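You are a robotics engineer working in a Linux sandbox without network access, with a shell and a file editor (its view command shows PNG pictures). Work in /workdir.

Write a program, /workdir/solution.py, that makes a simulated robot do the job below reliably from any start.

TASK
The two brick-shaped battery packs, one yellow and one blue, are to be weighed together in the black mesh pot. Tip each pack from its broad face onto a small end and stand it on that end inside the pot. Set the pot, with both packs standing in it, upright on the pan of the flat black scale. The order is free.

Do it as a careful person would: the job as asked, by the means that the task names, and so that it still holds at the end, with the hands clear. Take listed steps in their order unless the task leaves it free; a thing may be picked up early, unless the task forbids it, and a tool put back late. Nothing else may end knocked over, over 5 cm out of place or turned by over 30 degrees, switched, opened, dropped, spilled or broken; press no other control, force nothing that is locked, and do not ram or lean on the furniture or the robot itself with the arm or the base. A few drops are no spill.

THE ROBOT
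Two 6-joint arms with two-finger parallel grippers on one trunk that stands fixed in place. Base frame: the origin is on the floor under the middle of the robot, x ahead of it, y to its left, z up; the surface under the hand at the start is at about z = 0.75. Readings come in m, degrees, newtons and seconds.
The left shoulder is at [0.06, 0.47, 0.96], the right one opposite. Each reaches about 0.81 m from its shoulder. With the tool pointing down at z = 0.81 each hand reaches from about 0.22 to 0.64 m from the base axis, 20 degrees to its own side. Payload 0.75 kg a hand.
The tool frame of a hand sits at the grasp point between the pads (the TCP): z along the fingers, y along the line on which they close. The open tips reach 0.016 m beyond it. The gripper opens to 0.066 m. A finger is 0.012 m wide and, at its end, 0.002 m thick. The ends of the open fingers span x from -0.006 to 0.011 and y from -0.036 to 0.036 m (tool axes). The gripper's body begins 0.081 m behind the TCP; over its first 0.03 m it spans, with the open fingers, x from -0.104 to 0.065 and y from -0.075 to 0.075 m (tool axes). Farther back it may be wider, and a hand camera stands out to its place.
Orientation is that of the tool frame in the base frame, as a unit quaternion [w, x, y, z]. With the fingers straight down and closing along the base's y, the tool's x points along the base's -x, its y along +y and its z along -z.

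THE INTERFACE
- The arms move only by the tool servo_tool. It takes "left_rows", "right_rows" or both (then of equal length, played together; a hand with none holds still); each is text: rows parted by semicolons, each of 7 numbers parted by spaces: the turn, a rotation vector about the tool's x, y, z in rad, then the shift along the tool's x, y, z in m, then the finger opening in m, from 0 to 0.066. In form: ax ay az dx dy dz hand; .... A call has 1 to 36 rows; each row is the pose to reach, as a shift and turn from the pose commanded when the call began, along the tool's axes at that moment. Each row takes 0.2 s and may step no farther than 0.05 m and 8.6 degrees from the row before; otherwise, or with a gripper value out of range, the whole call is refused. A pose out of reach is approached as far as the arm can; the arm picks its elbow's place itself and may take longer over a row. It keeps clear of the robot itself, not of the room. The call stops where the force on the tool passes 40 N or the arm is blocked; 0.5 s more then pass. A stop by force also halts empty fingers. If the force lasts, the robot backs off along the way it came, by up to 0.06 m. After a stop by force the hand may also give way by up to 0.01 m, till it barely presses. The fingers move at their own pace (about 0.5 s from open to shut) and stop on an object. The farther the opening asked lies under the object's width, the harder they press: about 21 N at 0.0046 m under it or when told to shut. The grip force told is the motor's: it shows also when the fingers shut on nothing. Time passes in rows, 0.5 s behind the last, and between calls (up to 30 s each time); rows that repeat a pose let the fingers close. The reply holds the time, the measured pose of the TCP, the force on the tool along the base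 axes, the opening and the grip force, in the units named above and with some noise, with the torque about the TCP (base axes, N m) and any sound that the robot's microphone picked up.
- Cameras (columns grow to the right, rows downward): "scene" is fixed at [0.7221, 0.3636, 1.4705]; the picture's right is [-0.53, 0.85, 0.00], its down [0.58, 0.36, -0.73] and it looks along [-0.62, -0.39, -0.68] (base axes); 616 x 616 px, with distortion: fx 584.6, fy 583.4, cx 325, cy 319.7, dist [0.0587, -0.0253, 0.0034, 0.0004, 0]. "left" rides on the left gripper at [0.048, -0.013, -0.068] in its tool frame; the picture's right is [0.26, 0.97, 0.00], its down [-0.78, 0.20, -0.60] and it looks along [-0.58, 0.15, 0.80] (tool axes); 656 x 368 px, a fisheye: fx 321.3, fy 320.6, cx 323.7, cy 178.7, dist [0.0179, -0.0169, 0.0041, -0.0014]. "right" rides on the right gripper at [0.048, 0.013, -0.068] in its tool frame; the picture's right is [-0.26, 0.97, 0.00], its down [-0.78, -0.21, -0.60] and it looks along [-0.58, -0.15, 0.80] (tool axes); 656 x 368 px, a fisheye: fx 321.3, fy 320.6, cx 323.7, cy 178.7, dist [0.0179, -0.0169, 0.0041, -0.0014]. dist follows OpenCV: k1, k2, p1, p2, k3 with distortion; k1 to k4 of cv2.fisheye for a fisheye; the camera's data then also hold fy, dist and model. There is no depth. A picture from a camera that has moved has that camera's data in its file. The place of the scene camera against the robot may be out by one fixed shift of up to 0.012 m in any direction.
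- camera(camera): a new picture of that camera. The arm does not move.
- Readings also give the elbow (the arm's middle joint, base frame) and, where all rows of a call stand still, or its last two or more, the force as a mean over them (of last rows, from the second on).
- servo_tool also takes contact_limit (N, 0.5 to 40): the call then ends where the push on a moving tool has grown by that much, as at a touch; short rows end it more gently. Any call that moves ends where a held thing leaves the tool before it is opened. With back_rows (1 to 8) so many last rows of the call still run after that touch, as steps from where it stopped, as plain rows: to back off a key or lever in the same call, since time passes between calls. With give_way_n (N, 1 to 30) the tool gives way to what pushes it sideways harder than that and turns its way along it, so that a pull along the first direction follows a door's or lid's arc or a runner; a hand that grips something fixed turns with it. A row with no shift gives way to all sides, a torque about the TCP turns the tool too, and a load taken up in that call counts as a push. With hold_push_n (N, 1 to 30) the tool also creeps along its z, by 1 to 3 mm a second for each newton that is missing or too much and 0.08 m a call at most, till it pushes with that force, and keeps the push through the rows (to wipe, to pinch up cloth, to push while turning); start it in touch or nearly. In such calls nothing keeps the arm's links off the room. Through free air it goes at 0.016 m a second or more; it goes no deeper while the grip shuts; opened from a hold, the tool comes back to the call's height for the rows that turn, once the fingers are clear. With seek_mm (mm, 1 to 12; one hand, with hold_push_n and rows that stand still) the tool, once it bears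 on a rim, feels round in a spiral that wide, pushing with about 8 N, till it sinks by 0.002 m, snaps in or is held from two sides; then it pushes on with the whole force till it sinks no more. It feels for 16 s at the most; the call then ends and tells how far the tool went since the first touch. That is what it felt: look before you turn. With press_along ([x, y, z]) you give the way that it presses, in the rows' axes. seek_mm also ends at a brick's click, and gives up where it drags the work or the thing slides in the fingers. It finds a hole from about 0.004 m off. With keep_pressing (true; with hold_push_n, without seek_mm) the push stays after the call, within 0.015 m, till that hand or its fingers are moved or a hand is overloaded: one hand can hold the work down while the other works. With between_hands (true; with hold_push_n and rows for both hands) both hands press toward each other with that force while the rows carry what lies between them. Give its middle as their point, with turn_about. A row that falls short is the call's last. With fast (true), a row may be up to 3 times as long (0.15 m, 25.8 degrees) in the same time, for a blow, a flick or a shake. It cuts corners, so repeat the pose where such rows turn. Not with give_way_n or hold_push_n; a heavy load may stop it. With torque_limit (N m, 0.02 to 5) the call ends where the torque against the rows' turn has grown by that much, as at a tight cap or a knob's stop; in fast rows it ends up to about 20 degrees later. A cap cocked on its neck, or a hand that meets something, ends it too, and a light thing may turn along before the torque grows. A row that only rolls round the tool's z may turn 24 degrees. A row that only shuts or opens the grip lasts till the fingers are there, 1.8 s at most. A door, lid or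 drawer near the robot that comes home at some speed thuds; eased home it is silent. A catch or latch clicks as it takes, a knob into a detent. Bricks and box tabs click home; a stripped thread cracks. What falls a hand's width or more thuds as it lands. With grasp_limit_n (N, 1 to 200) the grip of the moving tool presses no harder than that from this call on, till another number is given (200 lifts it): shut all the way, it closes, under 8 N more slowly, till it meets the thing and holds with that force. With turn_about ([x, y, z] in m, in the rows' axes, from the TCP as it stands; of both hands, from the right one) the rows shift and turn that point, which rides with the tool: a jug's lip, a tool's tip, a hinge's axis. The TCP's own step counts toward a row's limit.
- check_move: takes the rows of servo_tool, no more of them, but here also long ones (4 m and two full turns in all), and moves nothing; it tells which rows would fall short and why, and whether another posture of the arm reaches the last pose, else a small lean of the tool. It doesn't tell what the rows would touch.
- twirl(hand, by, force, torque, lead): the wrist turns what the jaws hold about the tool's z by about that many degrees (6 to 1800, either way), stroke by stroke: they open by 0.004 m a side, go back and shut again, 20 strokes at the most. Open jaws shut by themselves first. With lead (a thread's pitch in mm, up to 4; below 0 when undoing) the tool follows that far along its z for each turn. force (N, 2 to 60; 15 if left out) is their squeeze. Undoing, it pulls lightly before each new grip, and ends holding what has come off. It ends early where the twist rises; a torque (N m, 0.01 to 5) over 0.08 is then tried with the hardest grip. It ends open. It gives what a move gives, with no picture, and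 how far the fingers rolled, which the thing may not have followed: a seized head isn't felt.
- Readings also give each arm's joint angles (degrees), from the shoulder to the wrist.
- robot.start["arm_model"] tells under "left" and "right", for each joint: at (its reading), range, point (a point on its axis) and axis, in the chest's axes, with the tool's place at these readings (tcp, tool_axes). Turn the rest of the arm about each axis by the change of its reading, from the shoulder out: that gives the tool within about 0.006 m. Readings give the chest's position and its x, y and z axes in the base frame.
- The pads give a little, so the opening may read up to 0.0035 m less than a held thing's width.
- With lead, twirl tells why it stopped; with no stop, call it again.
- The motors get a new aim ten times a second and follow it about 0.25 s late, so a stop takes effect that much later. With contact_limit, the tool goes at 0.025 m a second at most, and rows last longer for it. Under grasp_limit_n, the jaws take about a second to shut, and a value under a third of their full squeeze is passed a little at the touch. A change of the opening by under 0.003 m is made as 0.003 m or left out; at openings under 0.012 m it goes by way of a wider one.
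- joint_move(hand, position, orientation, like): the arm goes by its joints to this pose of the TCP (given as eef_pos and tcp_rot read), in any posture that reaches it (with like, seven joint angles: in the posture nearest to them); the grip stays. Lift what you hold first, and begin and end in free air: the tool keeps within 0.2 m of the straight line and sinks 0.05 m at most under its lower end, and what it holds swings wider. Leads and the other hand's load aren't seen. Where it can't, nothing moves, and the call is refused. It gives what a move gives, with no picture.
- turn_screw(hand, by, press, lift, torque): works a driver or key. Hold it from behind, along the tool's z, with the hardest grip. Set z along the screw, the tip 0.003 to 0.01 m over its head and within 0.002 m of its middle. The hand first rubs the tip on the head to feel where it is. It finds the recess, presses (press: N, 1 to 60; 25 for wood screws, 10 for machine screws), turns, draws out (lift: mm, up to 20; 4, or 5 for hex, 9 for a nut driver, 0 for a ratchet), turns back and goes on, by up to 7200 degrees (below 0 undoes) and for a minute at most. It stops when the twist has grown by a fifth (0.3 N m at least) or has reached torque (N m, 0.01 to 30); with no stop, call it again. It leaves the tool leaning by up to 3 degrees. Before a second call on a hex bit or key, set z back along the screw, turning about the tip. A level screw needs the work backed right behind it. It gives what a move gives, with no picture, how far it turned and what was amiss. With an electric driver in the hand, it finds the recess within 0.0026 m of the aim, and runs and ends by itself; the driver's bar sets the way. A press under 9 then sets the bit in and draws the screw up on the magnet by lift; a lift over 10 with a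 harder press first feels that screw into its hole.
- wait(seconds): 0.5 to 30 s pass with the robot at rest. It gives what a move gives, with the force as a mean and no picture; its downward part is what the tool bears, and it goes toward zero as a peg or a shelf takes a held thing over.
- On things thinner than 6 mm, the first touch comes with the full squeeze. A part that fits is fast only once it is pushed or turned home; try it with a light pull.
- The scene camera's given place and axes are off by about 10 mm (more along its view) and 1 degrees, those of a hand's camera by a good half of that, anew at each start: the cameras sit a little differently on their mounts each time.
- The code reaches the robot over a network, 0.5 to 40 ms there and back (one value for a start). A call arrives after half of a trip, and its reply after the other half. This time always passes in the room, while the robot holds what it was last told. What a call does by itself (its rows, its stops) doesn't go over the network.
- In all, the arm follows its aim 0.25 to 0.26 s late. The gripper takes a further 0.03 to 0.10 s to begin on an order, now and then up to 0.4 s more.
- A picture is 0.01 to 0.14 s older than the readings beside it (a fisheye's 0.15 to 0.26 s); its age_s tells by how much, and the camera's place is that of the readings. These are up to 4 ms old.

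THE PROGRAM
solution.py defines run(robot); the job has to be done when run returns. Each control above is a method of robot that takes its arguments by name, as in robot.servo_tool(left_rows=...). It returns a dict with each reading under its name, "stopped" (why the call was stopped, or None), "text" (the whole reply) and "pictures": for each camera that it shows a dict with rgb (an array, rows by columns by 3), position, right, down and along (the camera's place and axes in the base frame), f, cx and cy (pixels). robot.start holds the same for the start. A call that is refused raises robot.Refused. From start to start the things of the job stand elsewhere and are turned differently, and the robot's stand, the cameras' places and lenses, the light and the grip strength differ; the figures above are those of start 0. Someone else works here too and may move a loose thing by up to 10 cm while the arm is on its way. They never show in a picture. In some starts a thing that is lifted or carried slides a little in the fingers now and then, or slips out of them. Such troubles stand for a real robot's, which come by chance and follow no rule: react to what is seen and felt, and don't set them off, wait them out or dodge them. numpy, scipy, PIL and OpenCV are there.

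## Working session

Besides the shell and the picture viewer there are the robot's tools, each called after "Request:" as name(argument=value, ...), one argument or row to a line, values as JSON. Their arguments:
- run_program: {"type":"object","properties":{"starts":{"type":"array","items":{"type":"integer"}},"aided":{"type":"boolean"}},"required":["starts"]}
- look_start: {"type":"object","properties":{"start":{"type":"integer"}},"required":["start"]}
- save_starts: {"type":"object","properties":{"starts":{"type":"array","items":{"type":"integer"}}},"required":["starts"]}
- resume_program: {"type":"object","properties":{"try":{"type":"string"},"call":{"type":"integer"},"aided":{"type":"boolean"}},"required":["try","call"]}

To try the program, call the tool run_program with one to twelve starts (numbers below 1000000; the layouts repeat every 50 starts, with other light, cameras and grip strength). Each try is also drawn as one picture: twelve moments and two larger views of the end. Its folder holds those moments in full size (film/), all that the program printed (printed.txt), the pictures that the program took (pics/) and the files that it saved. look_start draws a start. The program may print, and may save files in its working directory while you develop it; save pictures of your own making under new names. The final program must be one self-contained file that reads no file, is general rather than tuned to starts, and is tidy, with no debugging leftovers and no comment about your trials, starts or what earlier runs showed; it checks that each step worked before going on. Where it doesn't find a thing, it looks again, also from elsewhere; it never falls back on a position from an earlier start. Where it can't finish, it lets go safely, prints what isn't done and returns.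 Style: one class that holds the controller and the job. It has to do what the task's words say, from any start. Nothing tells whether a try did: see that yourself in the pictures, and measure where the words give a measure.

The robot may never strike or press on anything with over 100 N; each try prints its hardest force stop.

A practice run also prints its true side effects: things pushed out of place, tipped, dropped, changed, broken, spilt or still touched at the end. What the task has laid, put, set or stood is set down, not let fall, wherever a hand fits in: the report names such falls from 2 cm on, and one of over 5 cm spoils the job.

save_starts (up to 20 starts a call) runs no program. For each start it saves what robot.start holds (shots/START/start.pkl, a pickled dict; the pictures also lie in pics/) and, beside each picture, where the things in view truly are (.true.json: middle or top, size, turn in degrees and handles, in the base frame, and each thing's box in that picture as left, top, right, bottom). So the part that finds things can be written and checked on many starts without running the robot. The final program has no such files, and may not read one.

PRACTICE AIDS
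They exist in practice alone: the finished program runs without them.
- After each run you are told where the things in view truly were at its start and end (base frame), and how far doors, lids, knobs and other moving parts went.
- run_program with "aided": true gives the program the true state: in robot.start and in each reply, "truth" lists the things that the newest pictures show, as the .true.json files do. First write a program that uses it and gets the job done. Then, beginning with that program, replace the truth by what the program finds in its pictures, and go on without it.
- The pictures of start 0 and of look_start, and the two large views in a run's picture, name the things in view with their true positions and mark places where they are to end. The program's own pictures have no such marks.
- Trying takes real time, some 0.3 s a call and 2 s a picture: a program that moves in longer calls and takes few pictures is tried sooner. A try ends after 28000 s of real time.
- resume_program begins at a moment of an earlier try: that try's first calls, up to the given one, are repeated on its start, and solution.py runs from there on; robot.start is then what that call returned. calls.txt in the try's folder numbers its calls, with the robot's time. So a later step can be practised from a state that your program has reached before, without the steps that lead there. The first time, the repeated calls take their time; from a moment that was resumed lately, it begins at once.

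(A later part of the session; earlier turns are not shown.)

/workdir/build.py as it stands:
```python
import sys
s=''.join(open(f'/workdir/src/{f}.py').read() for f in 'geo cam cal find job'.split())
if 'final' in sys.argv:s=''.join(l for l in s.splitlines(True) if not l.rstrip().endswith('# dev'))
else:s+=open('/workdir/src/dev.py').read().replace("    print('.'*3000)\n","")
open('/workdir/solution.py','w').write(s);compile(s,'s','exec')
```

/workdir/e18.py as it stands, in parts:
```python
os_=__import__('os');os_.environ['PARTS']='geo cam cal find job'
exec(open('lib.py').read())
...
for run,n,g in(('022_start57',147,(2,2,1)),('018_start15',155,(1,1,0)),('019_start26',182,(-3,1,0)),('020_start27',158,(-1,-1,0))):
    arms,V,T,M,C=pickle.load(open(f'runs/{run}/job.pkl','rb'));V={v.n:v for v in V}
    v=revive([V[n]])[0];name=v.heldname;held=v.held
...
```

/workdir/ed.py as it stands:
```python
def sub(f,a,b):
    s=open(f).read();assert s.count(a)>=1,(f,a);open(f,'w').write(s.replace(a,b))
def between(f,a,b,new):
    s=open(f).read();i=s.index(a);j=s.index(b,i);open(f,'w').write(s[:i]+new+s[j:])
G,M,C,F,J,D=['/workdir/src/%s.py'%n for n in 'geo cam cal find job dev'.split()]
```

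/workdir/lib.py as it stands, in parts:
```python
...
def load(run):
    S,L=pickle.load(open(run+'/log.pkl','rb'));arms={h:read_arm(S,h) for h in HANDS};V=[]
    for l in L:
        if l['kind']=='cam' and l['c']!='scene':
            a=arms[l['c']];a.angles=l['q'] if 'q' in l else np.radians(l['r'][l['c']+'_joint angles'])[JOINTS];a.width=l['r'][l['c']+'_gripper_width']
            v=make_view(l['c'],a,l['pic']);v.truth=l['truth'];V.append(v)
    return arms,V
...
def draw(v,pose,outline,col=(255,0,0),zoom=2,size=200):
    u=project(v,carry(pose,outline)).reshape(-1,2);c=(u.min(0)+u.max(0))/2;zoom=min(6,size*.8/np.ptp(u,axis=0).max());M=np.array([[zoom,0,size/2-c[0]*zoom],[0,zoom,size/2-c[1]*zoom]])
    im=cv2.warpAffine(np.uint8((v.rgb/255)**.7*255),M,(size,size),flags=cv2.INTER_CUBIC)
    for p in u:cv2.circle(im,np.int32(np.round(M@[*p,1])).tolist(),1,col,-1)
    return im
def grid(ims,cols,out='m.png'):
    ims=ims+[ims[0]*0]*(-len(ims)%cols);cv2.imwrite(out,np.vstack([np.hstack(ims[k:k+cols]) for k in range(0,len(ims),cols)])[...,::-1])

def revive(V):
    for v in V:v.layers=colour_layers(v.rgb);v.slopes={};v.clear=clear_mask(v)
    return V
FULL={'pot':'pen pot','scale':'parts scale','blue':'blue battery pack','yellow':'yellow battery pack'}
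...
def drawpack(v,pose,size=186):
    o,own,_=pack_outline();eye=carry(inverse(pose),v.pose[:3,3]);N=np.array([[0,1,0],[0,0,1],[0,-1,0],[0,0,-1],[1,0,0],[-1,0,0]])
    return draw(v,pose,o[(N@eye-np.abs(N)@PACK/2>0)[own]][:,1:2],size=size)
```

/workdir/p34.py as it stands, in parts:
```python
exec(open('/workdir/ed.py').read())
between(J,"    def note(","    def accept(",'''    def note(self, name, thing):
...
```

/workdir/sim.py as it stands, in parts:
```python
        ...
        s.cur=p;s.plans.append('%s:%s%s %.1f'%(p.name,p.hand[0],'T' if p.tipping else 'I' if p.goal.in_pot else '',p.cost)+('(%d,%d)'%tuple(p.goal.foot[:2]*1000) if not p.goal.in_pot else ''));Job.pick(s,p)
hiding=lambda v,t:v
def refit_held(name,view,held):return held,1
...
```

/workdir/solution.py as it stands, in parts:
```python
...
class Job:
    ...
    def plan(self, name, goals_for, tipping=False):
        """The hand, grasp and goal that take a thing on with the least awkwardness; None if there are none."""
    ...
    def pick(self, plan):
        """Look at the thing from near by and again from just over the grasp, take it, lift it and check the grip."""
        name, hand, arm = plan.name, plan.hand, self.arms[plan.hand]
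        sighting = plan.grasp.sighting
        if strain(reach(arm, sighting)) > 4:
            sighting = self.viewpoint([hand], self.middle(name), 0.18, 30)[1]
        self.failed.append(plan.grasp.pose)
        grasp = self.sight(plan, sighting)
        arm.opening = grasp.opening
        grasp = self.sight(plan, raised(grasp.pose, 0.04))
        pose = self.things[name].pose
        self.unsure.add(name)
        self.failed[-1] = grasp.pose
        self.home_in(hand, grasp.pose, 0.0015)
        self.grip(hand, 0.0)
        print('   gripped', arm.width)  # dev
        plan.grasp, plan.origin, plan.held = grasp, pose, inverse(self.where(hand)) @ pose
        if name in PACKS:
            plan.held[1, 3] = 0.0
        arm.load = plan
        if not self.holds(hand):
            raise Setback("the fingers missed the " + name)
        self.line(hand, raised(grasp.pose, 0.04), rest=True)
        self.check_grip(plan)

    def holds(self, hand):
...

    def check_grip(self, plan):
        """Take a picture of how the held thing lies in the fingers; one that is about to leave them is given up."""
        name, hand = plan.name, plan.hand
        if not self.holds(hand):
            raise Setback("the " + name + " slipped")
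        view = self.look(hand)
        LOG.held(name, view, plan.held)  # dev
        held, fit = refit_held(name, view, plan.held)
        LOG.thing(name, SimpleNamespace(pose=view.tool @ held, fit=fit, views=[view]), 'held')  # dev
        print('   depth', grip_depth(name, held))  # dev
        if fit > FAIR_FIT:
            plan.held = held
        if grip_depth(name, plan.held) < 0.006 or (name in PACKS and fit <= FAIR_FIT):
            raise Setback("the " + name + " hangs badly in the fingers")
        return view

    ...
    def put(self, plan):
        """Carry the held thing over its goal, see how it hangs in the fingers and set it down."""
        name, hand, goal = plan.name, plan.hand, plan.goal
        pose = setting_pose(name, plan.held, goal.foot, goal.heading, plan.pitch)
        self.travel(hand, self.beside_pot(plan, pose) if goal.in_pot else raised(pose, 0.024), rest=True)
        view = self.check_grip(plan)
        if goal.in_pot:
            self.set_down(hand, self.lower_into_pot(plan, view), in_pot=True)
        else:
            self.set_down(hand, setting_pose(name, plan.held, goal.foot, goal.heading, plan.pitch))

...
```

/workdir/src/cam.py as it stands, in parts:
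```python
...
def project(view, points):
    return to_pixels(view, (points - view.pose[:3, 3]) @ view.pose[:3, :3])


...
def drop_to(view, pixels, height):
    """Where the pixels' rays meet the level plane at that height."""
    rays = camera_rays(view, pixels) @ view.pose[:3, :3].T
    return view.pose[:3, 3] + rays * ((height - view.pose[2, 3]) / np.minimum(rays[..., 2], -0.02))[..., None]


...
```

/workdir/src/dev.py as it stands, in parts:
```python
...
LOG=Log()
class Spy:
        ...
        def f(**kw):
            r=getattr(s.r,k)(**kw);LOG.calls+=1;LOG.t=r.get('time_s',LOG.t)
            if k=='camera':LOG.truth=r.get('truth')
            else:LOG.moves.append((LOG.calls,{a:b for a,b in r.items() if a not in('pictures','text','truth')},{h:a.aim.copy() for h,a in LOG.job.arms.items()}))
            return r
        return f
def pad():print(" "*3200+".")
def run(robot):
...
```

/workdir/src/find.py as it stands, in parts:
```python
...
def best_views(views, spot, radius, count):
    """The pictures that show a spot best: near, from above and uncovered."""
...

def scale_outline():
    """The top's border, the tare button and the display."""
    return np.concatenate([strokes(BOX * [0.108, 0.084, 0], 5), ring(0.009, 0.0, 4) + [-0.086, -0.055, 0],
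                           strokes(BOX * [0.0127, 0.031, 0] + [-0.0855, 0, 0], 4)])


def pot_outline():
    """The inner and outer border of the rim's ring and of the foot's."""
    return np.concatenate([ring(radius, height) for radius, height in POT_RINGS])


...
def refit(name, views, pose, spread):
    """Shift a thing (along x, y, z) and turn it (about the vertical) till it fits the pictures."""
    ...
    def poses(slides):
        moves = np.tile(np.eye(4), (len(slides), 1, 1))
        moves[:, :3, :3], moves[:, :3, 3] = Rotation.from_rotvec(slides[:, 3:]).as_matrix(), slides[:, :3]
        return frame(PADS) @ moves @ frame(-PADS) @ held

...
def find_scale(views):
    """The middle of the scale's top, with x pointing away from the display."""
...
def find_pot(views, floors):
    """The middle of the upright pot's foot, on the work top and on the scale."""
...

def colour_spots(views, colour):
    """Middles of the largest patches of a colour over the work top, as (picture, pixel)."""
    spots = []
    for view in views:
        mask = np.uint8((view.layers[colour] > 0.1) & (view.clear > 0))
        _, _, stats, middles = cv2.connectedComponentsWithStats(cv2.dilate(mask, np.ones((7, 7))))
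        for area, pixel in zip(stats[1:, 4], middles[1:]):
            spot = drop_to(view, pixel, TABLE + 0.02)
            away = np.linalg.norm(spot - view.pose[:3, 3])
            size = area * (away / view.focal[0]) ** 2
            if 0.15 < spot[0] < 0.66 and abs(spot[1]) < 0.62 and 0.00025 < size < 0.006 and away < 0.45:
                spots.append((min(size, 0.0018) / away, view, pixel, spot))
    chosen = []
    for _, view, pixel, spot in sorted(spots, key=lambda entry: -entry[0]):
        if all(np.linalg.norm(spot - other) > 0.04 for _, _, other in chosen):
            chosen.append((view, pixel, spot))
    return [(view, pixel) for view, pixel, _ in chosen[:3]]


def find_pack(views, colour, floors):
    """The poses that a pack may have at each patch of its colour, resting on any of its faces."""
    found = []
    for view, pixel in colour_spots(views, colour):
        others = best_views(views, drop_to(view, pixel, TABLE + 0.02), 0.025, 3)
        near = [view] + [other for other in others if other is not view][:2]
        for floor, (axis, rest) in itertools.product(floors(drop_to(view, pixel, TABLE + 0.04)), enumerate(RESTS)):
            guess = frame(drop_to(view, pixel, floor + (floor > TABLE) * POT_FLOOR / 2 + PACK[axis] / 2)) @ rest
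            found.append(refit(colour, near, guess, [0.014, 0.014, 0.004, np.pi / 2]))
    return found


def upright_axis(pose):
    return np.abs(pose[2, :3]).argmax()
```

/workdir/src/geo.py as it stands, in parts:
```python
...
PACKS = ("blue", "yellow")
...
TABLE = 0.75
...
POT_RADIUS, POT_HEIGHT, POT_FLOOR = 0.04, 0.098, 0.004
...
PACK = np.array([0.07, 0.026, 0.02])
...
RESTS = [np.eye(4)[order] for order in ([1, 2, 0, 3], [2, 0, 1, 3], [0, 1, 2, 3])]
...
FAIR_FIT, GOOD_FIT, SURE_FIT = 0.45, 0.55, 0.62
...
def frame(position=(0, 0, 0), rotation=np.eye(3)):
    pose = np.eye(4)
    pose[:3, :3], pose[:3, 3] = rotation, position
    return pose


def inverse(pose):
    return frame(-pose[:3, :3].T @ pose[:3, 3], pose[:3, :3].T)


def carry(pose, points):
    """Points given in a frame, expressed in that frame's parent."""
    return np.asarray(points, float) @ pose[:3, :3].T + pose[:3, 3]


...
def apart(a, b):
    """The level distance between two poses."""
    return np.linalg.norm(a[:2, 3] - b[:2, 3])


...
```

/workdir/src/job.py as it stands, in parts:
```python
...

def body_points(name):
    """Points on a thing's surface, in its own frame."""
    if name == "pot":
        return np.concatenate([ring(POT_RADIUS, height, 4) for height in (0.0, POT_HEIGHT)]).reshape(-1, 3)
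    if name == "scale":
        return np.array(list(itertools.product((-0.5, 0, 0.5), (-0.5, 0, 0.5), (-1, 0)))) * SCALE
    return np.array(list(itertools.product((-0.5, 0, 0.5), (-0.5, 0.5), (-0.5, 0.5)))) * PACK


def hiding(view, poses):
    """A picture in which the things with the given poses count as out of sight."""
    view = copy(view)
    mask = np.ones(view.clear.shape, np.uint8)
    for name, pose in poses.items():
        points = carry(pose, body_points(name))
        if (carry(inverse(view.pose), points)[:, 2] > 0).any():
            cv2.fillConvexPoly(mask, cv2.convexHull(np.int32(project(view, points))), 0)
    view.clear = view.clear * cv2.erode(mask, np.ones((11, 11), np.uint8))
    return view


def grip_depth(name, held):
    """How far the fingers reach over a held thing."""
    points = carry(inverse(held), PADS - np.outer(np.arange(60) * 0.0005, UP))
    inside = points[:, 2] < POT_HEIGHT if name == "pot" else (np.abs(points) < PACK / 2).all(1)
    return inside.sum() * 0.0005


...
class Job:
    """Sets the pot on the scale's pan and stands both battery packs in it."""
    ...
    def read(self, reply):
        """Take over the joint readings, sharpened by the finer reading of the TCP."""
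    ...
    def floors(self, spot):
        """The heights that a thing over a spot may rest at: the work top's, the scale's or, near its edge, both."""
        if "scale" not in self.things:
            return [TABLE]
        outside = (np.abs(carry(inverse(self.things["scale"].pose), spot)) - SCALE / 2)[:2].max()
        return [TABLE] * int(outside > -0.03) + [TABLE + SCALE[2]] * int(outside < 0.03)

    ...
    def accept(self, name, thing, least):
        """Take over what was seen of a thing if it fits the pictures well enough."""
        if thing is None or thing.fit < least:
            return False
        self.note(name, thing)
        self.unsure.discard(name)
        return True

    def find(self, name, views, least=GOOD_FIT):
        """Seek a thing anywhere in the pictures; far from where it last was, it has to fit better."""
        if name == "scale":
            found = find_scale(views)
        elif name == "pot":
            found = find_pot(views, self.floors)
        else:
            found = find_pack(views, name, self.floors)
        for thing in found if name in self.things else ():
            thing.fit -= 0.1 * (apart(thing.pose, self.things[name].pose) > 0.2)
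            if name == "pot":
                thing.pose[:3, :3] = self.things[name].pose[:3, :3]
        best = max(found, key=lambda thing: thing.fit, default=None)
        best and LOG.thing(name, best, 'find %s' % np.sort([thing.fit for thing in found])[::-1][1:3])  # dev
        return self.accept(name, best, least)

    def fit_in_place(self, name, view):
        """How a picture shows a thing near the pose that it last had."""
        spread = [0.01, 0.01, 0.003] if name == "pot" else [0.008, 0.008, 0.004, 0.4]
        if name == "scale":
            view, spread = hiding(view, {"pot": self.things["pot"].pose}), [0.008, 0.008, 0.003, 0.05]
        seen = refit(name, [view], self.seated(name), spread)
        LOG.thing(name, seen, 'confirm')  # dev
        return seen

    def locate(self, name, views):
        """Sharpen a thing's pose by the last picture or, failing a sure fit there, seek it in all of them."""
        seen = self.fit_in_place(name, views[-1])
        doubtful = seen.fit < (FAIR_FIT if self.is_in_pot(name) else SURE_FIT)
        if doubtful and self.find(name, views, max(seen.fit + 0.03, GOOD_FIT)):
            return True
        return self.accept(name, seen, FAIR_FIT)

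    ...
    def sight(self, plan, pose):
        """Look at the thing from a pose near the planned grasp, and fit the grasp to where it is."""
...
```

```bash
cd /workdir && cat > e19.py <<'E'
os_=__import__('os');os_.environ['PARTS']='geo cam cal find job'
exec(open('lib.py').read())
run=sys.argv[1];ns=list(map(int,sys.argv[2:]))
arms,V,T,M,C=pickle.load(open(f'runs/{run}/job.pkl','rb'));V={v.n:v for v in V};ims=[]
for tag,name,pose,fit,n in T:
    if n[0] in ns:
        v=revive([V[n[0]]])[0]
        im=drawpack(v,pose,260) if name in PACKS else draw(v,pose,(pot_outline() if name=='pot' else scale_outline())[:,1:2],size=260)
        cv2.putText(im,'%d %s %.2f'%(n[0],tag[:5],fit),(4,16),0,.55,(0,255,0),1);ims.append(im)
grid(ims,4)
E
python e19.py 023_start6 148 150 152 154
```

```text
(no output)
```

View /workdir/m.png

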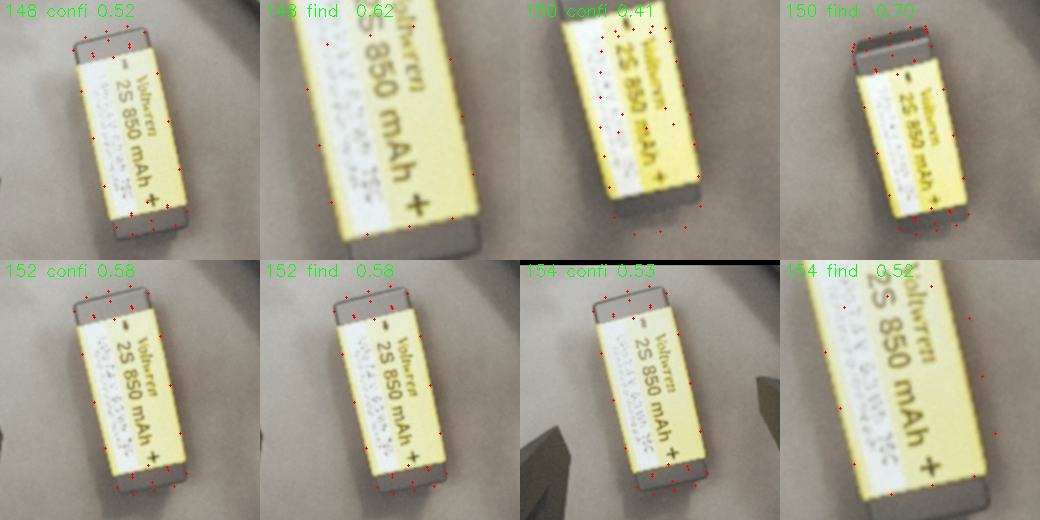

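```bash
cd /workdir && python - <<'E'
exec(open('/workdir/ed.py').read())
between(F,'def colour_spots(views, colour):','def upright_axis(pose):','''def colour_spots(views, colour):
    """The largest patches of a colour over the work top, as (picture, pixels)."""
    spots = []
    for view in views:
        mask = np.uint8((view.layers[colour] > 0.1) & (view.clear > 0))
        _, labels, stats, middles = cv2.connectedComponentsWithStats(cv2.dilate(mask, np.ones((7, 7))))
        for label in range(1, len(stats)):
            spot = drop_to(view, middles[label], TABLE + 0.02)
            away = np.linalg.norm(spot - view.pose[:3, 3])
            size = stats[label, 4] * (away / view.focal[0]) ** 2
            if 0.15 < spot[0] < 0.66 and abs(spot[1]) < 0.62 and 0.00025 < size < 0.006 and away < 0.45:
                spots.append((min(size, 0.0018) / away, view, np.argwhere(labels == label)[:, ::-1], spot))
    chosen = []
    for _, view, pixels, spot in sorted(spots, key=lambda entry: -entry[0]):
        if all(np.linalg.norm(spot - other) > 0.04 for _, _, other in chosen):
            chosen.append((view, pixels, spot))
    return [(view, pixels) for view, pixels, _ in chosen[:3]]


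def silhouette(view, name, pose):
    """1 on and closely round the pixels that a thing covers in a picture, else 0."""
    mask, points = np.zeros(view.clear.shape, np.uint8), carry(pose, body_points(name))
    if (carry(inverse(view.pose), points)[:, 2] > 0).any():
        cv2.fillConvexPoly(mask, cv2.convexHull(np.int32(project(view, points))), 1)
    return cv2.dilate(mask, np.ones((11, 11), np.uint8))


def find_pack(views, colour, floors):
    """The poses that a pack may have at each patch of its colour, resting on any face; it ought to cover the patch."""
    found = []
    for view, pixels in colour_spots(views, colour):
        pixel = pixels.mean(0)
        others = best_views(views, drop_to(view, pixel, TABLE + 0.02), 0.025, 3)
        near = [view] + [other for other in others if other is not view][:2]
        for floor, (axis, rest) in itertools.product(floors(drop_to(view, pixel, TABLE + 0.04)), enumerate(RESTS)):
            guess = frame(drop_to(view, pixel, floor + (floor > TABLE) * POT_FLOOR / 2 + PACK[axis] / 2)) @ rest
            pack = refit(colour, near, guess, [0.014, 0.014, 0.004, np.pi / 2])
            pack.cover = silhouette(view, colour, pack.pose)[pixels[:, 1], pixels[:, 0]].mean()  # dev
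            pack.fit -= 0.4 * max(0.8 - silhouette(view, colour, pack.pose)[pixels[:, 1], pixels[:, 0]].mean(), 0)
            found.append(pack)
    return found


''')
between(J,'def hiding(view, poses):','def grip_depth(','''def hiding(view, poses):
    """A picture in which the things with the given poses count as out of sight."""
    view = copy(view)
    for name, pose in poses.items():
        view.clear = view.clear * (1 - silhouette(view, name, pose))
    return view


''')
# body_points belongs with the things' models
s=open(J).read();i=s.index('def body_points(name):');j=s.index('def hiding(view, poses):');b=s[i:j];open(J,'w').write(s[:i]+s[j:])
sub(F,'def scale_outline():',b+'def scale_outline():')
E
python build.py; cat > e20.py <<'E'
os_=__import__('os');os_.environ['PARTS']='geo cam cal find job'
exec(open('lib.py').read())
from multiprocessing import Pool
def one(run):
    cv2.setNumThreads(1);out=[]
    arms,V,T,M,C=pickle.load(open(f'{run}/job.pkl','rb'));V={v.n:v for v in V}
    j=Job.__new__(Job);j.things={'scale':SimpleNamespace(pose=T[0][2])}
    for i,(tag,name,pose,fit,ns) in enumerate(T):
        if name in PACKS and (tag=='found' or tag=='confirm' and (i%3==0 or fit<.6)):
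            vs=revive([V[n] for n in ns]);tt=[t for v in vs for t in v.truth if t['name']==FULL[name] and 'centre' in t]
            if not tt:continue
            c=np.array(tt[0]['centre']);F=find_pack(vs,name,j.floors)
            ok=[f for f in F if np.linalg.norm(f.pose[:3,3]-c)<.012 and (upright_axis(f.pose)==2)==(tt[0]['tilt']<20)];bad=[f for f in F if not any(f is o for o in ok)]
            b=max(ok,key=lambda f:f.fit,default=None);w=max(bad,key=lambda f:f.fit,default=None)
            raw=max([f.fit+.4*max(.8-f.cover,0) for f in bad],default=0)
            out.append((run[5:],ns[0],tag,name,'in' if c[2]>.8 else 'out',b.fit if b else 0,b.cover if b else 0,w.fit if w else 0,raw))
    return out
runs=sorted(d for a in sys.argv[1:] for d in glob.glob(f'runs/{a}*'))
with Pool(2) as p:R=sum(p.map(one,runs),[])
pickle.dump(R,open('e20.pkl','wb'))
for k in('out','in'):
    A=np.array([r[5:] for r in R if r[4]==k]);g=A[A[:,0]>0]
    print(k,len(A),'found',len(g),'cover pct',np.percentile(g[:,1],[0,5,25,50]),'fit',np.percentile(g[:,0],[0,5,25,50]),'wrong',np.percentile(A[:,2],[50,90,99,100]),'raw',np.percentile(A[:,3],[50,90,99,100]))
for r in R:
    if r[4]=='out' and (r[6]<.8 or r[7]>r[5]-.05):print(*r[:4],np.array(r[5:]))
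E
time timeout 570 python e20.py 023 022_start5
```

```text
out 67 found 64 cover pct [1. 1. 1. 1.] fit [0.51 0.6  0.69 0.72] wrong [0.52 0.59 0.63 0.63] raw [0.52 0.6  0.63 0.63]
in 17 found 2 cover pct [1. 1. 1. 1.] fit [0.7 0.7 0.7 0.7] wrong [0.4  0.43 0.44 0.45] raw [0.4  0.43 0.44 0.45]
023_start15 157 confirm blue [0.   0.   0.45 0.45]
023_start6 127 confirm blue [0.   0.   0.47 0.47]
023_start6 148 confirm yellow [0.56 1.   0.62 0.62]
023_start6 152 confirm yellow [0.58 1.   0.56 0.58]
023_start6 154 confirm yellow [0.51 1.   0.52 0.52]
023_start6 174 confirm yellow [0 0 0 0]
real	0m30.822s
user	0m49.809s
sys	0m3.570s
```

```bash
cd /workdir && python - <<'E'
exec(open('/workdir/ed.py').read())
between(F,'def colour_spots(views, colour):','def upright_axis(pose):','''def colour_spots(views, colour):
    """Middles of the largest patches of a colour over the work top, as (picture, pixel)."""
    spots = []
    for view in views:
        mask = np.uint8((view.layers[colour] > 0.1) & (view.clear > 0))
        _, _, stats, middles = cv2.connectedComponentsWithStats(cv2.dilate(mask, np.ones((7, 7))))
        for area, pixel in zip(stats[1:, 4], middles[1:]):
            spot = drop_to(view, pixel, TABLE + 0.02)
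            away = np.linalg.norm(spot - view.pose[:3, 3])
            size = area * (away / view.focal[0]) ** 2
            if 0.15 < spot[0] < 0.66 and abs(spot[1]) < 0.62 and 0.00025 < size < 0.006 and away < 0.45:
                spots.append((min(size, 0.0018) / away, view, pixel, spot))
    chosen = []
    for _, view, pixel, spot in sorted(spots, key=lambda entry: -entry[0]):
        if all(np.linalg.norm(spot - other) > 0.04 for _, _, other in chosen):
            chosen.append((view, pixel, spot))
    return [(view, pixel) for view, pixel, _ in chosen[:3]]


def find_pack(views, colour, floors):
    """The poses that a pack may have at each patch of its colour, resting on any of its faces."""
    found = []
    for view, pixel in colour_spots(views, colour):
        others = best_views(views, drop_to(view, pixel, TABLE + 0.02), 0.025, 3)
        near = [view] + [other for other in others if other is not view][:2]
        for floor, (axis, rest) in itertools.product(floors(drop_to(view, pixel, TABLE + 0.04)), enumerate(RESTS)):
            guess = frame(drop_to(view, pixel, floor + (floor > TABLE) * POT_FLOOR / 2 + PACK[axis] / 2)) @ rest
            found.append(refit(colour, near, guess, [0.014, 0.014, 0.004, np.pi / 2]))
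    return found


''')
between(J,'def hiding(view, poses):','def grip_depth(','''def hiding(view, poses):
    """A picture in which the things with the given poses count as out of sight."""
    view = copy(view)
    mask = np.ones(view.clear.shape, np.uint8)
    for name, pose in poses.items():
        points = carry(pose, body_points(name))
        if (carry(inverse(view.pose), points)[:, 2] > 0).any():
            cv2.fillConvexPoly(mask, cv2.convexHull(np.int32(project(view, points))), 0)
    view.clear = view.clear * cv2.erode(mask, np.ones((11, 11), np.uint8))
    return view


''')
between(J,'    def find(self, name, views, least=GOOD_FIT):','    def fit_in_place(','''    def find(self, name, views, rival=0.0):
        """Seek a thing anywhere in the pictures; far from where it last was, or on another face, it must fit better."""
        if name == "scale":
            found = find_scale(views)
        elif name == "pot":
            found = find_pot(views, self.floors)
        else:
            found = find_pack(views, name, self.floors)
        for thing in found:
            last = self.things.get(name, thing).pose
            thing.fit -= 0.1 * (apart(thing.pose, last) > 0.2)
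            thing.merit = thing.fit - 0.08 * (upright_axis(thing.pose) != upright_axis(last))
            if name == "pot":
                thing.pose[:3, :3] = last[:3, :3]
        best = max(found, key=lambda thing: thing.merit, default=None)
        best and LOG.thing(name, best, 'find %s' % np.sort([thing.fit for thing in found])[::-1][:3])  # dev
        return best is not None and best.merit > rival + 0.03 and self.accept(name, best, GOOD_FIT)

''')
sub(J,'self.find(name, views, max(seen.fit + 0.03, GOOD_FIT))','self.find(name, views, seen.fit)')
sub(J,'if thing is None or thing.fit < least:','if thing.fit < least:')
E
python build.py; python - <<'E'
import pickle,numpy as np
R=pickle.load(open('/workdir/e20.pkl','rb'))
for r in R:
    if r[4]=='out' and r[5]==0:print(r)
E
python e19.py 023_start15 157;cp m.png m1.png; python e19.py 023_start6 127 174; python - <<'E'
import cv2,numpy as np
a=cv2.imread('/workdir/m1.png');b=cv2.imread('/workdir/m.png');cv2.imwrite('/workdir/m.png',np.vstack([a,b]))
E
```

```text
('023_start15', 157, 'confirm', 'blue', 'out', 0, 0, np.float64(0.4485532185212159), np.float64(0.4485532185212159))
('023_start6', 127, 'confirm', 'blue', 'out', 0, 0, np.float64(0.47037420355189025), np.float64(0.47037420355189025))
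('023_start6', 174, 'confirm', 'yellow', 'out', 0, 0, 0, 0)
```

View /workdir/m.png

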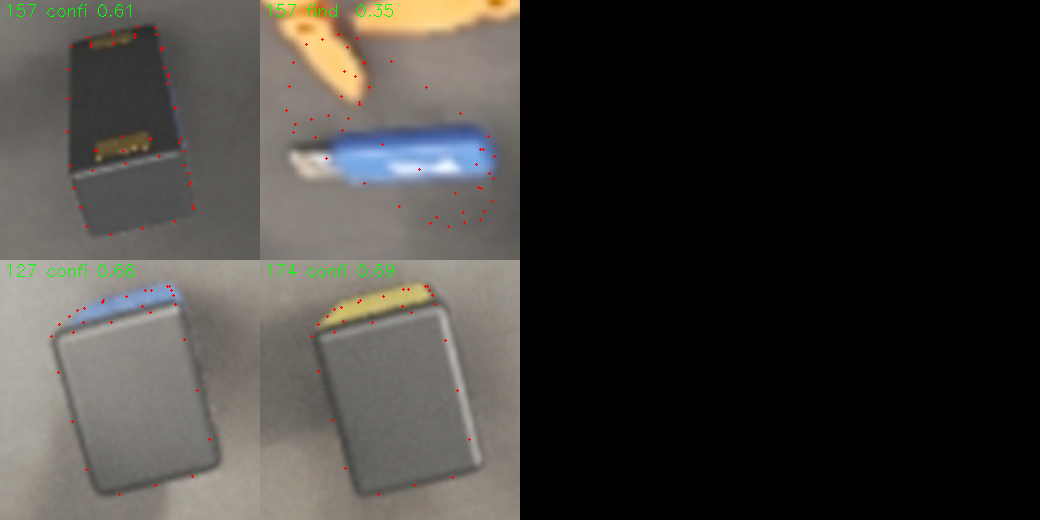

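```bash
cd /workdir && python - <<'E'
exec(open('/workdir/ed.py').read())
sub(J,'''        self.check_grip(plan)
''','''        self.check_grip(plan, grip_depth(name, plan.held) / 2)
''')
sub(J,'view = self.check_grip(plan)','view = self.check_grip(plan, 0.005 if goal.in_pot else 0.0)')
sub(J,'''    def check_grip(self, plan):
        """Take a picture of how the held thing lies in the fingers; one that is about to leave them is given up."""''',
'''    def check_grip(self, plan, depth):
        """Take a picture of how the held thing lies in the fingers, which have to reach that deep over it."""''')
sub(J,'grip_depth(name, plan.held) < 0.006 or','grip_depth(name, plan.held) < depth or')
sub(D,'def pad():print(" "*3200+".")','def pad():print("\\n"*3200+".")')
E
python build.py; sed -i 's/^hiding=lambda v,t:v/hiding=lambda v,t:v/' sim.py; python sim.py 0 7 2>&1 | tail -5; tail -3 solution.py | cut -c1-100; sed -i 's/def pad():print("\\n"\*3200+".")/def pad():print(" "*3200+".")/' src/dev.py; python build.py; grep -n "def pad" solution.py
```

```text
0 OK  pot:r 0.8(368,-120) | blue:lT 1.8(280,29) | blue:rI 0.3 | yellow:rT 1.8(389,-270) | yellow:rI 0.3 649 2s []
7 OK  pot:r 0.9(418,-170) | blue:lT 1.3(360,-29) | blue:rI 0.2 | yellow:rT 2.0(430,-439) | yellow:rI 0.4 618 2s []
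    print('peak MB',__import__('resource').getrusage(0).ru_maxrss//1024)
    for a in job.arms.values(): a.load=None
    pickle.dump((job.arms,LOG.views,LOG.things,LOG.moves,job.clutter),open('job.pkl','wb'));pad()
1466:def pad():print(" "*3200+".")
```

Request:
run_program(
  starts=[70,71,72,74,75,77,78,79,52,53],
  aided=true,
)

```text
start 70: the program ran to its end; ended at 428 s after 214 calls; force stops 0; side effects: none; picture: runs/024_start70/film.png
truly, at the start (base frame, m): yellow battery pack middle [0.276, -0.34, 0.76], turned 72.0 degrees; pen pot top [0.387, 0.014, 0.754], turned 178.0 degrees; blue battery pack middle [0.399, 0.139, 0.76], turned -132.0 degrees; pen pot middle [0.387, 0.014, 0.799], turned 178.0 degrees; parts scale pan top [0.368, -0.17, 0.768], turned -90.0 degrees; parts scale tare button middle [0.264, -0.225, 0.769], slid to -0.0 (shut 0.0, open 0.002); brushless motor middle [0.499, 0.118, 0.762], turned -70.0 degrees; parts scale middle [0.35, -0.17, 0.759], turned -90.0 degrees; brushless motor middle [0.512, 0.069, 0.762], turned -25.0 degrees; brushless motor middle [0.549, 0.116, 0.762], turned 60.0 degrees; brushless motor middle [0.531, 0.024, 0.762], turned -170.0 degrees; orange propeller middle [0.505, -0.025, 0.753], turned -62.0 degrees; orange propeller middle [0.523, -0.073, 0.753], turned 13.0 degrees; usb stick middle [0.593, -0.055, 0.754], turned -75.0 degrees; steel parts dish middle [0.638, 0.05, 0.771], turned -90.0 degrees; insulating tape middle [0.632, 0.225, 0.759], turned -90.0 degrees
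truly, at the end (base frame, m): yellow battery pack middle [0.381, -0.178, 0.807], turned 96.0 degrees; pen pot top [0.369, -0.166, 0.772], turned 168.0 degrees; blue battery pack middle [0.356, -0.154, 0.807], turned -84.0 degrees; pen pot middle [0.369, -0.166, 0.817], turned 168.0 degrees; parts scale pan top [0.368, -0.17, 0.768], turned -90.0 degrees; parts scale tare button middle [0.264, -0.225, 0.769], slid to -0.0 (shut 0.0, open 0.002); parts scale middle [0.35, -0.17, 0.759], turned -90.0 degrees; brushless motor middle [0.499, 0.118, 0.762], turned -70.0 degrees
truly, parts that move: parts scale tare button slides from 0 (shut) to 2 (open) mm: -0 at the start, -0 to -0 on the way, -0 at the end; keypad enter key slides from 0 (shut) to 1 (open) mm: -0 at the start, -0 to -0 on the way, -0 at the end; keypad point key slides from 0 (shut) to 1 (open) mm: -0 at the start, -0 to -0 on the way, -0 at the end; keypad zero key slides from 0 (shut) to 1 (open) mm: -0 at the start, -0 to -0 on the way, -0 at the end; mouse menu button slides from 0 (shut) to 1 (open) mm: -0 at the start, -0 to -0 on the way, -0 at the end; mouse main button slides from 0 (shut) to 1 (open) mm: -0 at the start, -0 to -0 on the way, -0 at the end; throttle dial turns from 0 (shut) to 180 (open) degrees: 0 at the start, 0 to 0 on the way, 0 at the end; printer door turns from 0 (shut) to 115 (open) degrees: 0 at the start, 0 to 0 on the way, 0 at the end
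                                                                                                                                                                                                                                                                                                                                                                                                                                                                                                                                                                                                                                                                                                                                                                                                                                                                                                                                                                                                                                                                                                                                                                                                                                                                                                                                                                                                                                                                                                                                                                                                                                                                                                                                                                                                                                                                                                                                                                                                                                                                                                                                                                                                                                                                                                                                                                                                                                                                                                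                                                                                                  .

start 71: the program ran to its end; ended at 405 s after 204 calls; force stops 0; side effects: none; picture: runs/024_start71/film.png
truly, at the start (base frame, m): yellow battery pack middle [0.335, -0.283, 0.76], turned -139.0 degrees; pen pot top [0.288, 0.092, 0.754], turned 153.0 degrees; blue battery pack middle [0.315, 0.244, 0.76], turned -48.0 degrees; pen pot middle [0.288, 0.092, 0.799], turned 153.0 degrees; parts scale pan top [0.368, -0.07, 0.768], turned -90.0 degrees; parts scale middle [0.35, -0.07, 0.759], turned -90.0 degrees; parts scale tare button middle [0.264, -0.125, 0.769], slid to -0.0 (shut 0.0, open 0.002); brushless motor middle [0.499, 0.218, 0.762], turned -70.0 degrees; brushless motor middle [0.512, 0.169, 0.762], turned -25.0 degrees; orange propeller middle [0.523, 0.027, 0.753], turned 13.0 degrees; brushless motor middle [0.549, 0.216, 0.762], turned 60.0 degrees; brushless motor middle [0.531, 0.124, 0.762], turned -170.0 degrees; orange propeller middle [0.505, 0.075, 0.753], turned -62.0 degrees; usb stick middle [0.593, 0.045, 0.754], turned -75.0 degrees; steel parts dish middle [0.638, 0.15, 0.771], turned -90.0 degrees; throttle dial middle [0.682, -0.176, 0.787], turned to 0.0 degrees (shut 0.0, open 180.0)
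truly, at the end (base frame, m): yellow battery pack middle [0.382, -0.08, 0.807], turned 86.0 degrees; pen pot top [0.368, -0.069, 0.772], turned 145.0 degrees; blue battery pack middle [0.355, -0.059, 0.807], turned -96.0 degrees; pen pot middle [0.368, -0.069, 0.817], turned 145.0 degrees; parts scale pan top [0.368, -0.07, 0.768], turned -90.0 degrees; parts scale tare button middle [0.264, -0.125, 0.769], slid to -0.0 (shut 0.0, open 0.002); brushless motor middle [0.499, 0.218, 0.762], turned -70.0 degrees; brushless motor middle [0.512, 0.169, 0.762], turned -25.0 degrees; brushless motor middle [0.549, 0.216, 0.762], turned 60.0 degrees; printer door middle [0.695, -0.572, 0.915], turned to 0.0 degrees (shut 0.0, open 115.0); parts scale middle [0.35, -0.07, 0.759], turned -90.0 degrees; pliers middle [0.583, -0.678, 0.758], turned -22.0 degrees
truly, parts that move: parts scale tare button slides from 0 (shut) to 2 (open) mm: -0 at the start, -0 to -0 on the way, -0 at the end; throttle dial turns from 0 (shut) to 180 (open) degrees: 0 at the start, 0 to 0 on the way, 0 at the end; printer door turns from 0 (shut) to 115 (open) degrees: 0 at the start, 0 to 0 on the way, 0 at the end; alcohol spray trigger turns from 0 (shut) to 20 (open) degrees: -0 at the start, -0 to -0 on the way, -0 at the end; charger start button slides from 0 (shut) to 2 (open) mm: -0 at the start, -0 to -0 on the way, -0 at the end; keypad point key slides from 0 (shut) to 1 (open) mm: -0 at the start, -0 to -0 on the way, -0 at the end; keypad enter key slides from 0 (shut) to 1 (open) mm: -0 at the start, -0 to -0 on the way, -0 at the end; keypad zero key slides from 0 (shut) to 1 (open) mm: -0 at the start, -0 to -0 on the way, -0 at the end
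                                                                                                                                                                                                                                                                                                                                                                                                                                                                                                                                                                                                                                                                                                                                                                                                                                                                                                                                                                                                                                                                                                                                                                                                                                                                                                                                                                                                                                                                                                                                                                                                                                                                                                                                                                                                                                                                                                                                                                                                                                                                                                                                                                                                                                                                                                                                                                                                                                                                                                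                                                                                                  .

start 72: the program ran to its end; ended at 473 s after 241 calls; force stops 0; side effects: none; picture: runs/024_start72/film.png
truly, at the start (base frame, m): yellow battery pack middle [0.305, -0.317, 0.76], turned 42.0 degrees; pen pot top [0.367, 0.085, 0.754], turned -62.0 degrees; blue battery pack middle [0.432, 0.302, 0.76], turned -148.0 degrees; pen pot middle [0.367, 0.085, 0.799], turned -62.0 degrees; parts scale pan top [0.418, -0.17, 0.768], turned -90.0 degrees; parts scale middle [0.4, -0.17, 0.759], turned -90.0 degrees; parts scale tare button middle [0.314, -0.225, 0.769], slid to -0.0 (shut 0.0, open 0.002); brushless motor middle [0.549, 0.118, 0.762], turned -70.0 degrees; brushless motor middle [0.562, 0.069, 0.762], turned -25.0 degrees; brushless motor middle [0.599, 0.116, 0.762], turned 60.0 degrees; brushless motor middle [0.581, 0.024, 0.762], turned -170.0 degrees; orange propeller middle [0.555, -0.025, 0.753], turned -62.0 degrees; orange propeller middle [0.573, -0.073, 0.753], turned 13.0 degrees; wireless mouse middle [0.664, 0.307, 0.765], turned -87.0 degrees; insulating tape middle [0.682, 0.225, 0.759], turned -90.0 degrees; keypad enter key middle [0.634, 0.351, 0.756], slid to -0.0 (shut 0.0, open 0.001)
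truly, at the end (base frame, m): yellow battery pack middle [0.41, -0.147, 0.807], turned -13.0 degrees; pen pot top [0.42, -0.163, 0.772], turned -135.0 degrees; blue battery pack middle [0.43, -0.176, 0.807], turned -13.0 degrees; pen pot middle [0.42, -0.163, 0.817], turned -135.0 degrees; parts scale tare button middle [0.314, -0.225, 0.769], slid to -0.0 (shut 0.0, open 0.002); parts scale middle [0.4, -0.17, 0.759], turned -90.0 degrees
truly, parts that move: parts scale tare button slides from 0 (shut) to 2 (open) mm: -0 at the start, -0 to -0 on the way, -0 at the end; keypad enter key slides from 0 (shut) to 1 (open) mm: -0 at the start, -0 to -0 on the way, -0 at the end; keypad point key slides from 0 (shut) to 1 (open) mm: -0 at the start, -0 to -0 on the way, -0 at the end; keypad three key slides from 0 (shut) to 1 (open) mm: -0 at the start, -0 to -0 on the way, -0 at the end; mouse menu button slides from 0 (shut) to 1 (open) mm: -0 at the start, -0 to -0 on the way, -0 at the end; throttle dial turns from 0 (shut) to 180 (open) degrees: 0 at the start, 0 to 0 on the way, 0 at the end; keypad zero key slides from 0 (shut) to 1 (open) mm: -0 at the start, -0 to -0 on the way, -0 at the end; printer door turns from 0 (shut) to 115 (open) degrees: 0 at the start, 0 to 0 on the way, 0 at the end
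                                                                                                                                                                                                                                                                                                                                                                                                                                                                                                                                                                                                                                                                                                                                                                                                                                                                                                                                                                                                                                                                                                                                                                                                                                                                                                                                                                                                                                                                                                                                                                                                                                                                                                                                                                                                                                                                                                                                                                                                                                                                                                                                                                                                                                                                                                                                                                                                                                                                                                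                                                                                                  .

start 74: the program ran to its end; ended at 410 s after 201 calls; force stops 0; side effects: none; picture: runs/024_start74/film.png
truly, at the start (base frame, m): yellow battery pack middle [0.461, -0.34, 0.76], turned 123.0 degrees; pen pot top [0.406, 0.032, 0.754], turned -9.0 degrees; blue battery pack middle [0.426, 0.213, 0.76], turned 101.0 degrees; pen pot middle [0.406, 0.032, 0.799], turned -9.0 degrees; parts scale pan top [0.418, -0.12, 0.768], turned -90.0 degrees; brushless motor middle [0.549, 0.168, 0.762], turned -70.0 degrees; brushless motor middle [0.562, 0.119, 0.762], turned -25.0 degrees; parts scale tare button middle [0.314, -0.175, 0.769], slid to -0.0 (shut 0.0, open 0.002); parts scale middle [0.4, -0.12, 0.759], turned -90.0 degrees; brushless motor middle [0.599, 0.166, 0.762], turned 60.0 degrees; brushless motor middle [0.581, 0.074, 0.762], turned -170.0 degrees; orange propeller middle [0.555, 0.025, 0.753], turned -62.0 degrees; orange propeller middle [0.573, -0.023, 0.753], turned 13.0 degrees; steel parts dish middle [0.688, 0.1, 0.771], turned -90.0 degrees; usb stick middle [0.643, -0.005, 0.754], turned -75.0 degrees; insulating tape middle [0.682, 0.275, 0.759], turned -90.0 degrees
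truly, at the end (base frame, m): yellow battery pack middle [0.412, -0.104, 0.807], turned -89.0 degrees; pen pot top [0.425, -0.118, 0.772], turned -23.0 degrees; blue battery pack middle [0.436, -0.13, 0.807], turned -89.0 degrees; pen pot middle [0.425, -0.118, 0.817], turned -23.0 degrees; parts scale pan top [0.418, -0.12, 0.768], turned -90.0 degrees; parts scale tare button middle [0.314, -0.175, 0.769], slid to -0.0 (shut 0.0, open 0.002); parts scale middle [0.4, -0.12, 0.759], turned -90.0 degrees; brushless motor middle [0.549, 0.168, 0.762], turned -70.0 degrees
truly, parts that move: parts scale tare button slides from 0 (shut) to 2 (open) mm: -0 at the start, -0 to -0 on the way, -0 at the end; keypad enter key slides from 0 (shut) to 1 (open) mm: -0 at the start, -0 to -0 on the way, -0 at the end; mouse menu button slides from 0 (shut) to 1 (open) mm: -0 at the start, -0 to -0 on the way, -0 at the end; throttle dial turns from 0 (shut) to 180 (open) degrees: 0 at the start, 0 to 0 on the way, 0 at the end; printer door turns from 0 (shut) to 115 (open) degrees: 0 at the start, 0 to 0 on the way, 0 at the end; keypad point key slides from 0 (shut) to 1 (open) mm: -0 at the start, -0 to -0 on the way, -0 at the end; keypad zero key slides from 0 (shut) to 1 (open) mm: -0 at the start, -0 to -0 on the way, -0 at the end; right arrow key slides from 0 (shut) to 1 (open) mm: -0 at the start, -0 to -0 on the way, -0 at the end
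                                                                                                                                                                                                                                                                                                                                                                                                                                                                                                                                                                                                                                                                                                                                                                                                                                                                                                                                                                                                                                                                                                                                                                                                                                                                                                                                                                                                                                                                                                                                                                                                                                                                                                                                                                                                                                                                                                                                                                                                                                                                                                                                                                                                                                                                                                                                                                                                                                                                                                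                                                                                                  .

start 75: the program ran to its end; ended at 442 s after 216 calls; force stops 0; side effects: none; picture: runs/024_start75/film.png
truly, at the start (base frame, m): yellow battery pack middle [0.321, -0.302, 0.76], turned -44.0 degrees; pen pot top [0.367, 0.143, 0.754], turned 107.0 degrees; blue battery pack middle [0.397, 0.359, 0.76], turned -59.0 degrees; pen pot middle [0.367, 0.143, 0.799], turned 107.0 degrees; parts scale pan top [0.368, -0.12, 0.768], turned -90.0 degrees; parts scale middle [0.35, -0.12, 0.759], turned -90.0 degrees; parts scale tare button middle [0.264, -0.175, 0.769], slid to -0.0 (shut 0.0, open 0.002); brushless motor middle [0.499, 0.168, 0.762], turned -70.0 degrees; brushless motor middle [0.512, 0.119, 0.762], turned -25.0 degrees; orange propeller middle [0.523, -0.023, 0.753], turned 13.0 degrees; brushless motor middle [0.549, 0.166, 0.762], turned 60.0 degrees; orange propeller middle [0.505, 0.025, 0.753], turned -62.0 degrees; brushless motor middle [0.531, 0.074, 0.762], turned -170.0 degrees; usb stick middle [0.593, -0.005, 0.754], turned -75.0 degrees; insulating tape middle [0.632, 0.275, 0.759], turned -90.0 degrees; steel parts dish middle [0.638, 0.1, 0.771], turned -90.0 degrees
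truly, at the end (base frame, m): yellow battery pack middle [0.376, -0.135, 0.807], turned -162.0 degrees; pen pot top [0.367, -0.12, 0.772], turned 85.0 degrees; blue battery pack middle [0.355, -0.106, 0.807], turned -162.0 degrees; pen pot middle [0.367, -0.12, 0.817], turned 85.0 degrees; parts scale pan top [0.368, -0.12, 0.768], turned -90.0 degrees; drone frame middle [0.365, 0.687, 0.78], turned -90.0 degrees; parts scale tare button middle [0.264, -0.175, 0.769], slid to -0.0 (shut 0.0, open 0.002); keypad zero key middle [0.573, 0.447, 0.755], slid to -0.0 (shut 0.0, open 0.001); keypad point key middle [0.574, 0.419, 0.755], slid to -0.0 (shut 0.0, open 0.001); right arrow key middle [0.572, 0.481, 0.755], slid to -0.0 (shut 0.0, open 0.001); keypad enter key middle [0.584, 0.401, 0.756], slid to -0.0 (shut 0.0, open 0.001); keypad one key middle [0.591, 0.457, 0.756], slid to -0.0 (shut 0.0, open 0.001); keypad two key middle [0.591, 0.439, 0.756], slid to -0.0 (shut 0.0, open 0.001); keypad three key middle [0.592, 0.42, 0.756], slid to -0.0 (shut 0.0, open 0.001); keypad four key middle [0.609, 0.458, 0.757], slid to -0.0 (shut 0.0, open 0.001); keypad five key middle [0.609, 0.439, 0.757], slid to -0.0 (shut 0.0, open 0.001)
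truly, parts that move: parts scale tare button slides from 0 (shut) to 2 (open) mm: -0 at the start, -0 to -0 on the way, -0 at the end; keypad enter key slides from 0 (shut) to 1 (open) mm: -0 at the start, -0 to -0 on the way, -0 at the end; mouse menu button slides from 0 (shut) to 1 (open) mm: -0 at the start, -0 to -0 on the way, -0 at the end; throttle dial turns from 0 (shut) to 180 (open) degrees: 0 at the start, 0 to 0 on the way, 0 at the end; printer door turns from 0 (shut) to 115 (open) degrees: 0 at the start, 0 to 0 on the way, 0 at the end; keypad point key slides from 0 (shut) to 1 (open) mm: -0 at the start, -0 to -0 on the way, -0 at the end; keypad zero key slides from 0 (shut) to 1 (open) mm: -0 at the start, -0 to -0 on the way, -0 at the end; right arrow key slides from 0 (shut) to 1 (open) mm: -0 at the start, -0 to -0 on the way, -0 at the end
                                                                                                                                                                                                                                                                                                                                                                                                                                                                                                                                                                                                                                                                                                                                                                                                                                                                                                                                                                                                                                                                                                                                                                                                                                                                                                                                                                                                                                                                                                                                                                              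                                                                                                                                                                                                                                                                                                                                                                                                                                                                                                                                                                                                                                                                                                                                                                                                                                                                                                                                                                                                                    .

start 77: the program ran to its end; ended at 467 s after 225 calls; force stops 0; side effects: none; picture: runs/024_start77/film.png
truly, at the start (base frame, m): yellow battery pack middle [0.369, -0.398, 0.76], turned 107.0 degrees; pen pot top [0.353, 0.11, 0.754], turned -5.0 degrees; blue battery pack middle [0.474, 0.195, 0.76], turned -118.0 degrees; pen pot middle [0.353, 0.11, 0.799], turned -5.0 degrees; parts scale pan top [0.368, -0.17, 0.768], turned -90.0 degrees; parts scale middle [0.35, -0.17, 0.759], turned -90.0 degrees; parts scale tare button middle [0.264, -0.225, 0.769], slid to -0.0 (shut 0.0, open 0.002); brushless motor middle [0.499, 0.118, 0.762], turned -70.0 degrees; brushless motor middle [0.512, 0.069, 0.762], turned -25.0 degrees; brushless motor middle [0.549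, 0.116, 0.762], turned 60.0 degrees; brushless motor middle [0.531, 0.024, 0.762], turned -170.0 degrees; orange propeller middle [0.505, -0.025, 0.753], turned -62.0 degrees; orange propeller middle [0.523, -0.073, 0.753], turned 13.0 degrees; usb stick middle [0.593, -0.055, 0.754], turned -75.0 degrees; steel parts dish middle [0.638, 0.05, 0.771], turned -90.0 degrees; insulating tape middle [0.632, 0.225, 0.759], turned -90.0 degrees
truly, at the end (base frame, m): yellow battery pack middle [0.359, -0.155, 0.807], turned -109.0 degrees; pen pot top [0.37, -0.17, 0.772], turned -44.0 degrees; blue battery pack middle [0.381, -0.182, 0.807], turned -109.0 degrees; pen pot middle [0.37, -0.17, 0.817], turned -44.0 degrees; parts scale pan top [0.368, -0.17, 0.768], turned -90.0 degrees; vented cover middle [0.369, 0.62, 0.796], turned -90.0 degrees; drone frame middle [0.365, 0.637, 0.78], turned -90.0 degrees; parts scale tare button middle [0.264, -0.225, 0.769], slid to -0.0 (shut 0.0, open 0.002); parts scale middle [0.35, -0.17, 0.759], turned -90.0 degrees; down arrow key middle [0.571, 0.45, 0.755], slid to -0.0 (shut 0.0, open 0.001); right arrow key middle [0.572, 0.431, 0.755], slid to -0.0 (shut 0.0, open 0.001); keypad zero key middle [0.573, 0.397, 0.755], slid to -0.0 (shut 0.0, open 0.001); keypad point key middle [0.574, 0.369, 0.755], slid to -0.0 (shut 0.0, open 0.001); keypad one key middle [0.591, 0.407, 0.756], slid to -0.0 (shut 0.0, open 0.001); keypad two key middle [0.591, 0.389, 0.756], slid to -0.0 (shut 0.0, open 0.001); keypad enter key middle [0.584, 0.351, 0.756], slid to -0.0 (shut 0.0, open 0.001)
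truly, parts that move: parts scale tare button slides from 0 (shut) to 2 (open) mm: -0 at the start, -0 to -0 on the way, -0 at the end; keypad enter key slides from 0 (shut) to 1 (open) mm: -0 at the start, -0 to -0 on the way, -0 at the end; keypad point key slides from 0 (shut) to 1 (open) mm: -0 at the start, -0 to -0 on the way, -0 at the end; mouse menu button slides from 0 (shut) to 1 (open) mm: -0 at the start, -0 to -0 on the way, -0 at the end; mouse main button slides from 0 (shut) to 1 (open) mm: -0 at the start, -0 to -0 on the way, -0 at the end; throttle dial turns from 0 (shut) to 180 (open) degrees: 0 at the start, 0 to 0 on the way, 0 at the end; printer door turns from 0 (shut) to 115 (open) degrees: 0 at the start, 0 to 0 on the way, 0 at the end; keypad zero key slides from 0 (shut) to 1 (open) mm: -0 at the start, -0 to -0 on the way, -0 at the end
                                                                                                                                                                                                                                                                                                                                                                                                                                                                                                                                                                                                                                                                                                                                                                                                                                                                                                                                                                                                                                                                                                                                                                                                                                                                                                                                                                                                                                                                                                                                                                            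                                                                                                                                                                                                                                                                                                                                                                                                                                                                                                                                                                                                                                                                                                                                                                                                                                                                                                                                                                                                                      .

start 78: the program ran to its end; ended at 482 s after 235 calls; force stops 0; side effects: none; picture: runs/024_start78/film.png
truly, at the start (base frame, m): yellow battery pack middle [0.398, -0.275, 0.76], turned 16.0 degrees; pen pot top [0.276, 0.169, 0.754], turned 21.0 degrees; blue battery pack middle [0.459, 0.297, 0.76], turned 123.0 degrees; pen pot middle [0.276, 0.169, 0.799], turned 21.0 degrees; parts scale pan top [0.368, -0.12, 0.768], turned -90.0 degrees; parts scale middle [0.35, -0.12, 0.759], turned -90.0 degrees; parts scale tare button middle [0.264, -0.175, 0.769], slid to -0.0 (shut 0.0, open 0.002); brushless motor middle [0.498, 0.168, 0.762], turned -70.0 degrees; orange propeller middle [0.523, -0.023, 0.753], turned 13.0 degrees; brushless motor middle [0.549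, 0.166, 0.762], turned 60.0 degrees; brushless motor middle [0.512, 0.119, 0.762], turned -25.0 degrees; orange propeller middle [0.505, 0.025, 0.753], turned -62.0 degrees; wireless mouse middle [0.614, 0.357, 0.765], turned -87.0 degrees; keypad enter key middle [0.584, 0.401, 0.756], slid to -0.0 (shut 0.0, open 0.001); keypad point key middle [0.574, 0.42, 0.755], slid to -0.0 (shut 0.0, open 0.001); insulating tape middle [0.632, 0.275, 0.759], turned -90.0 degrees
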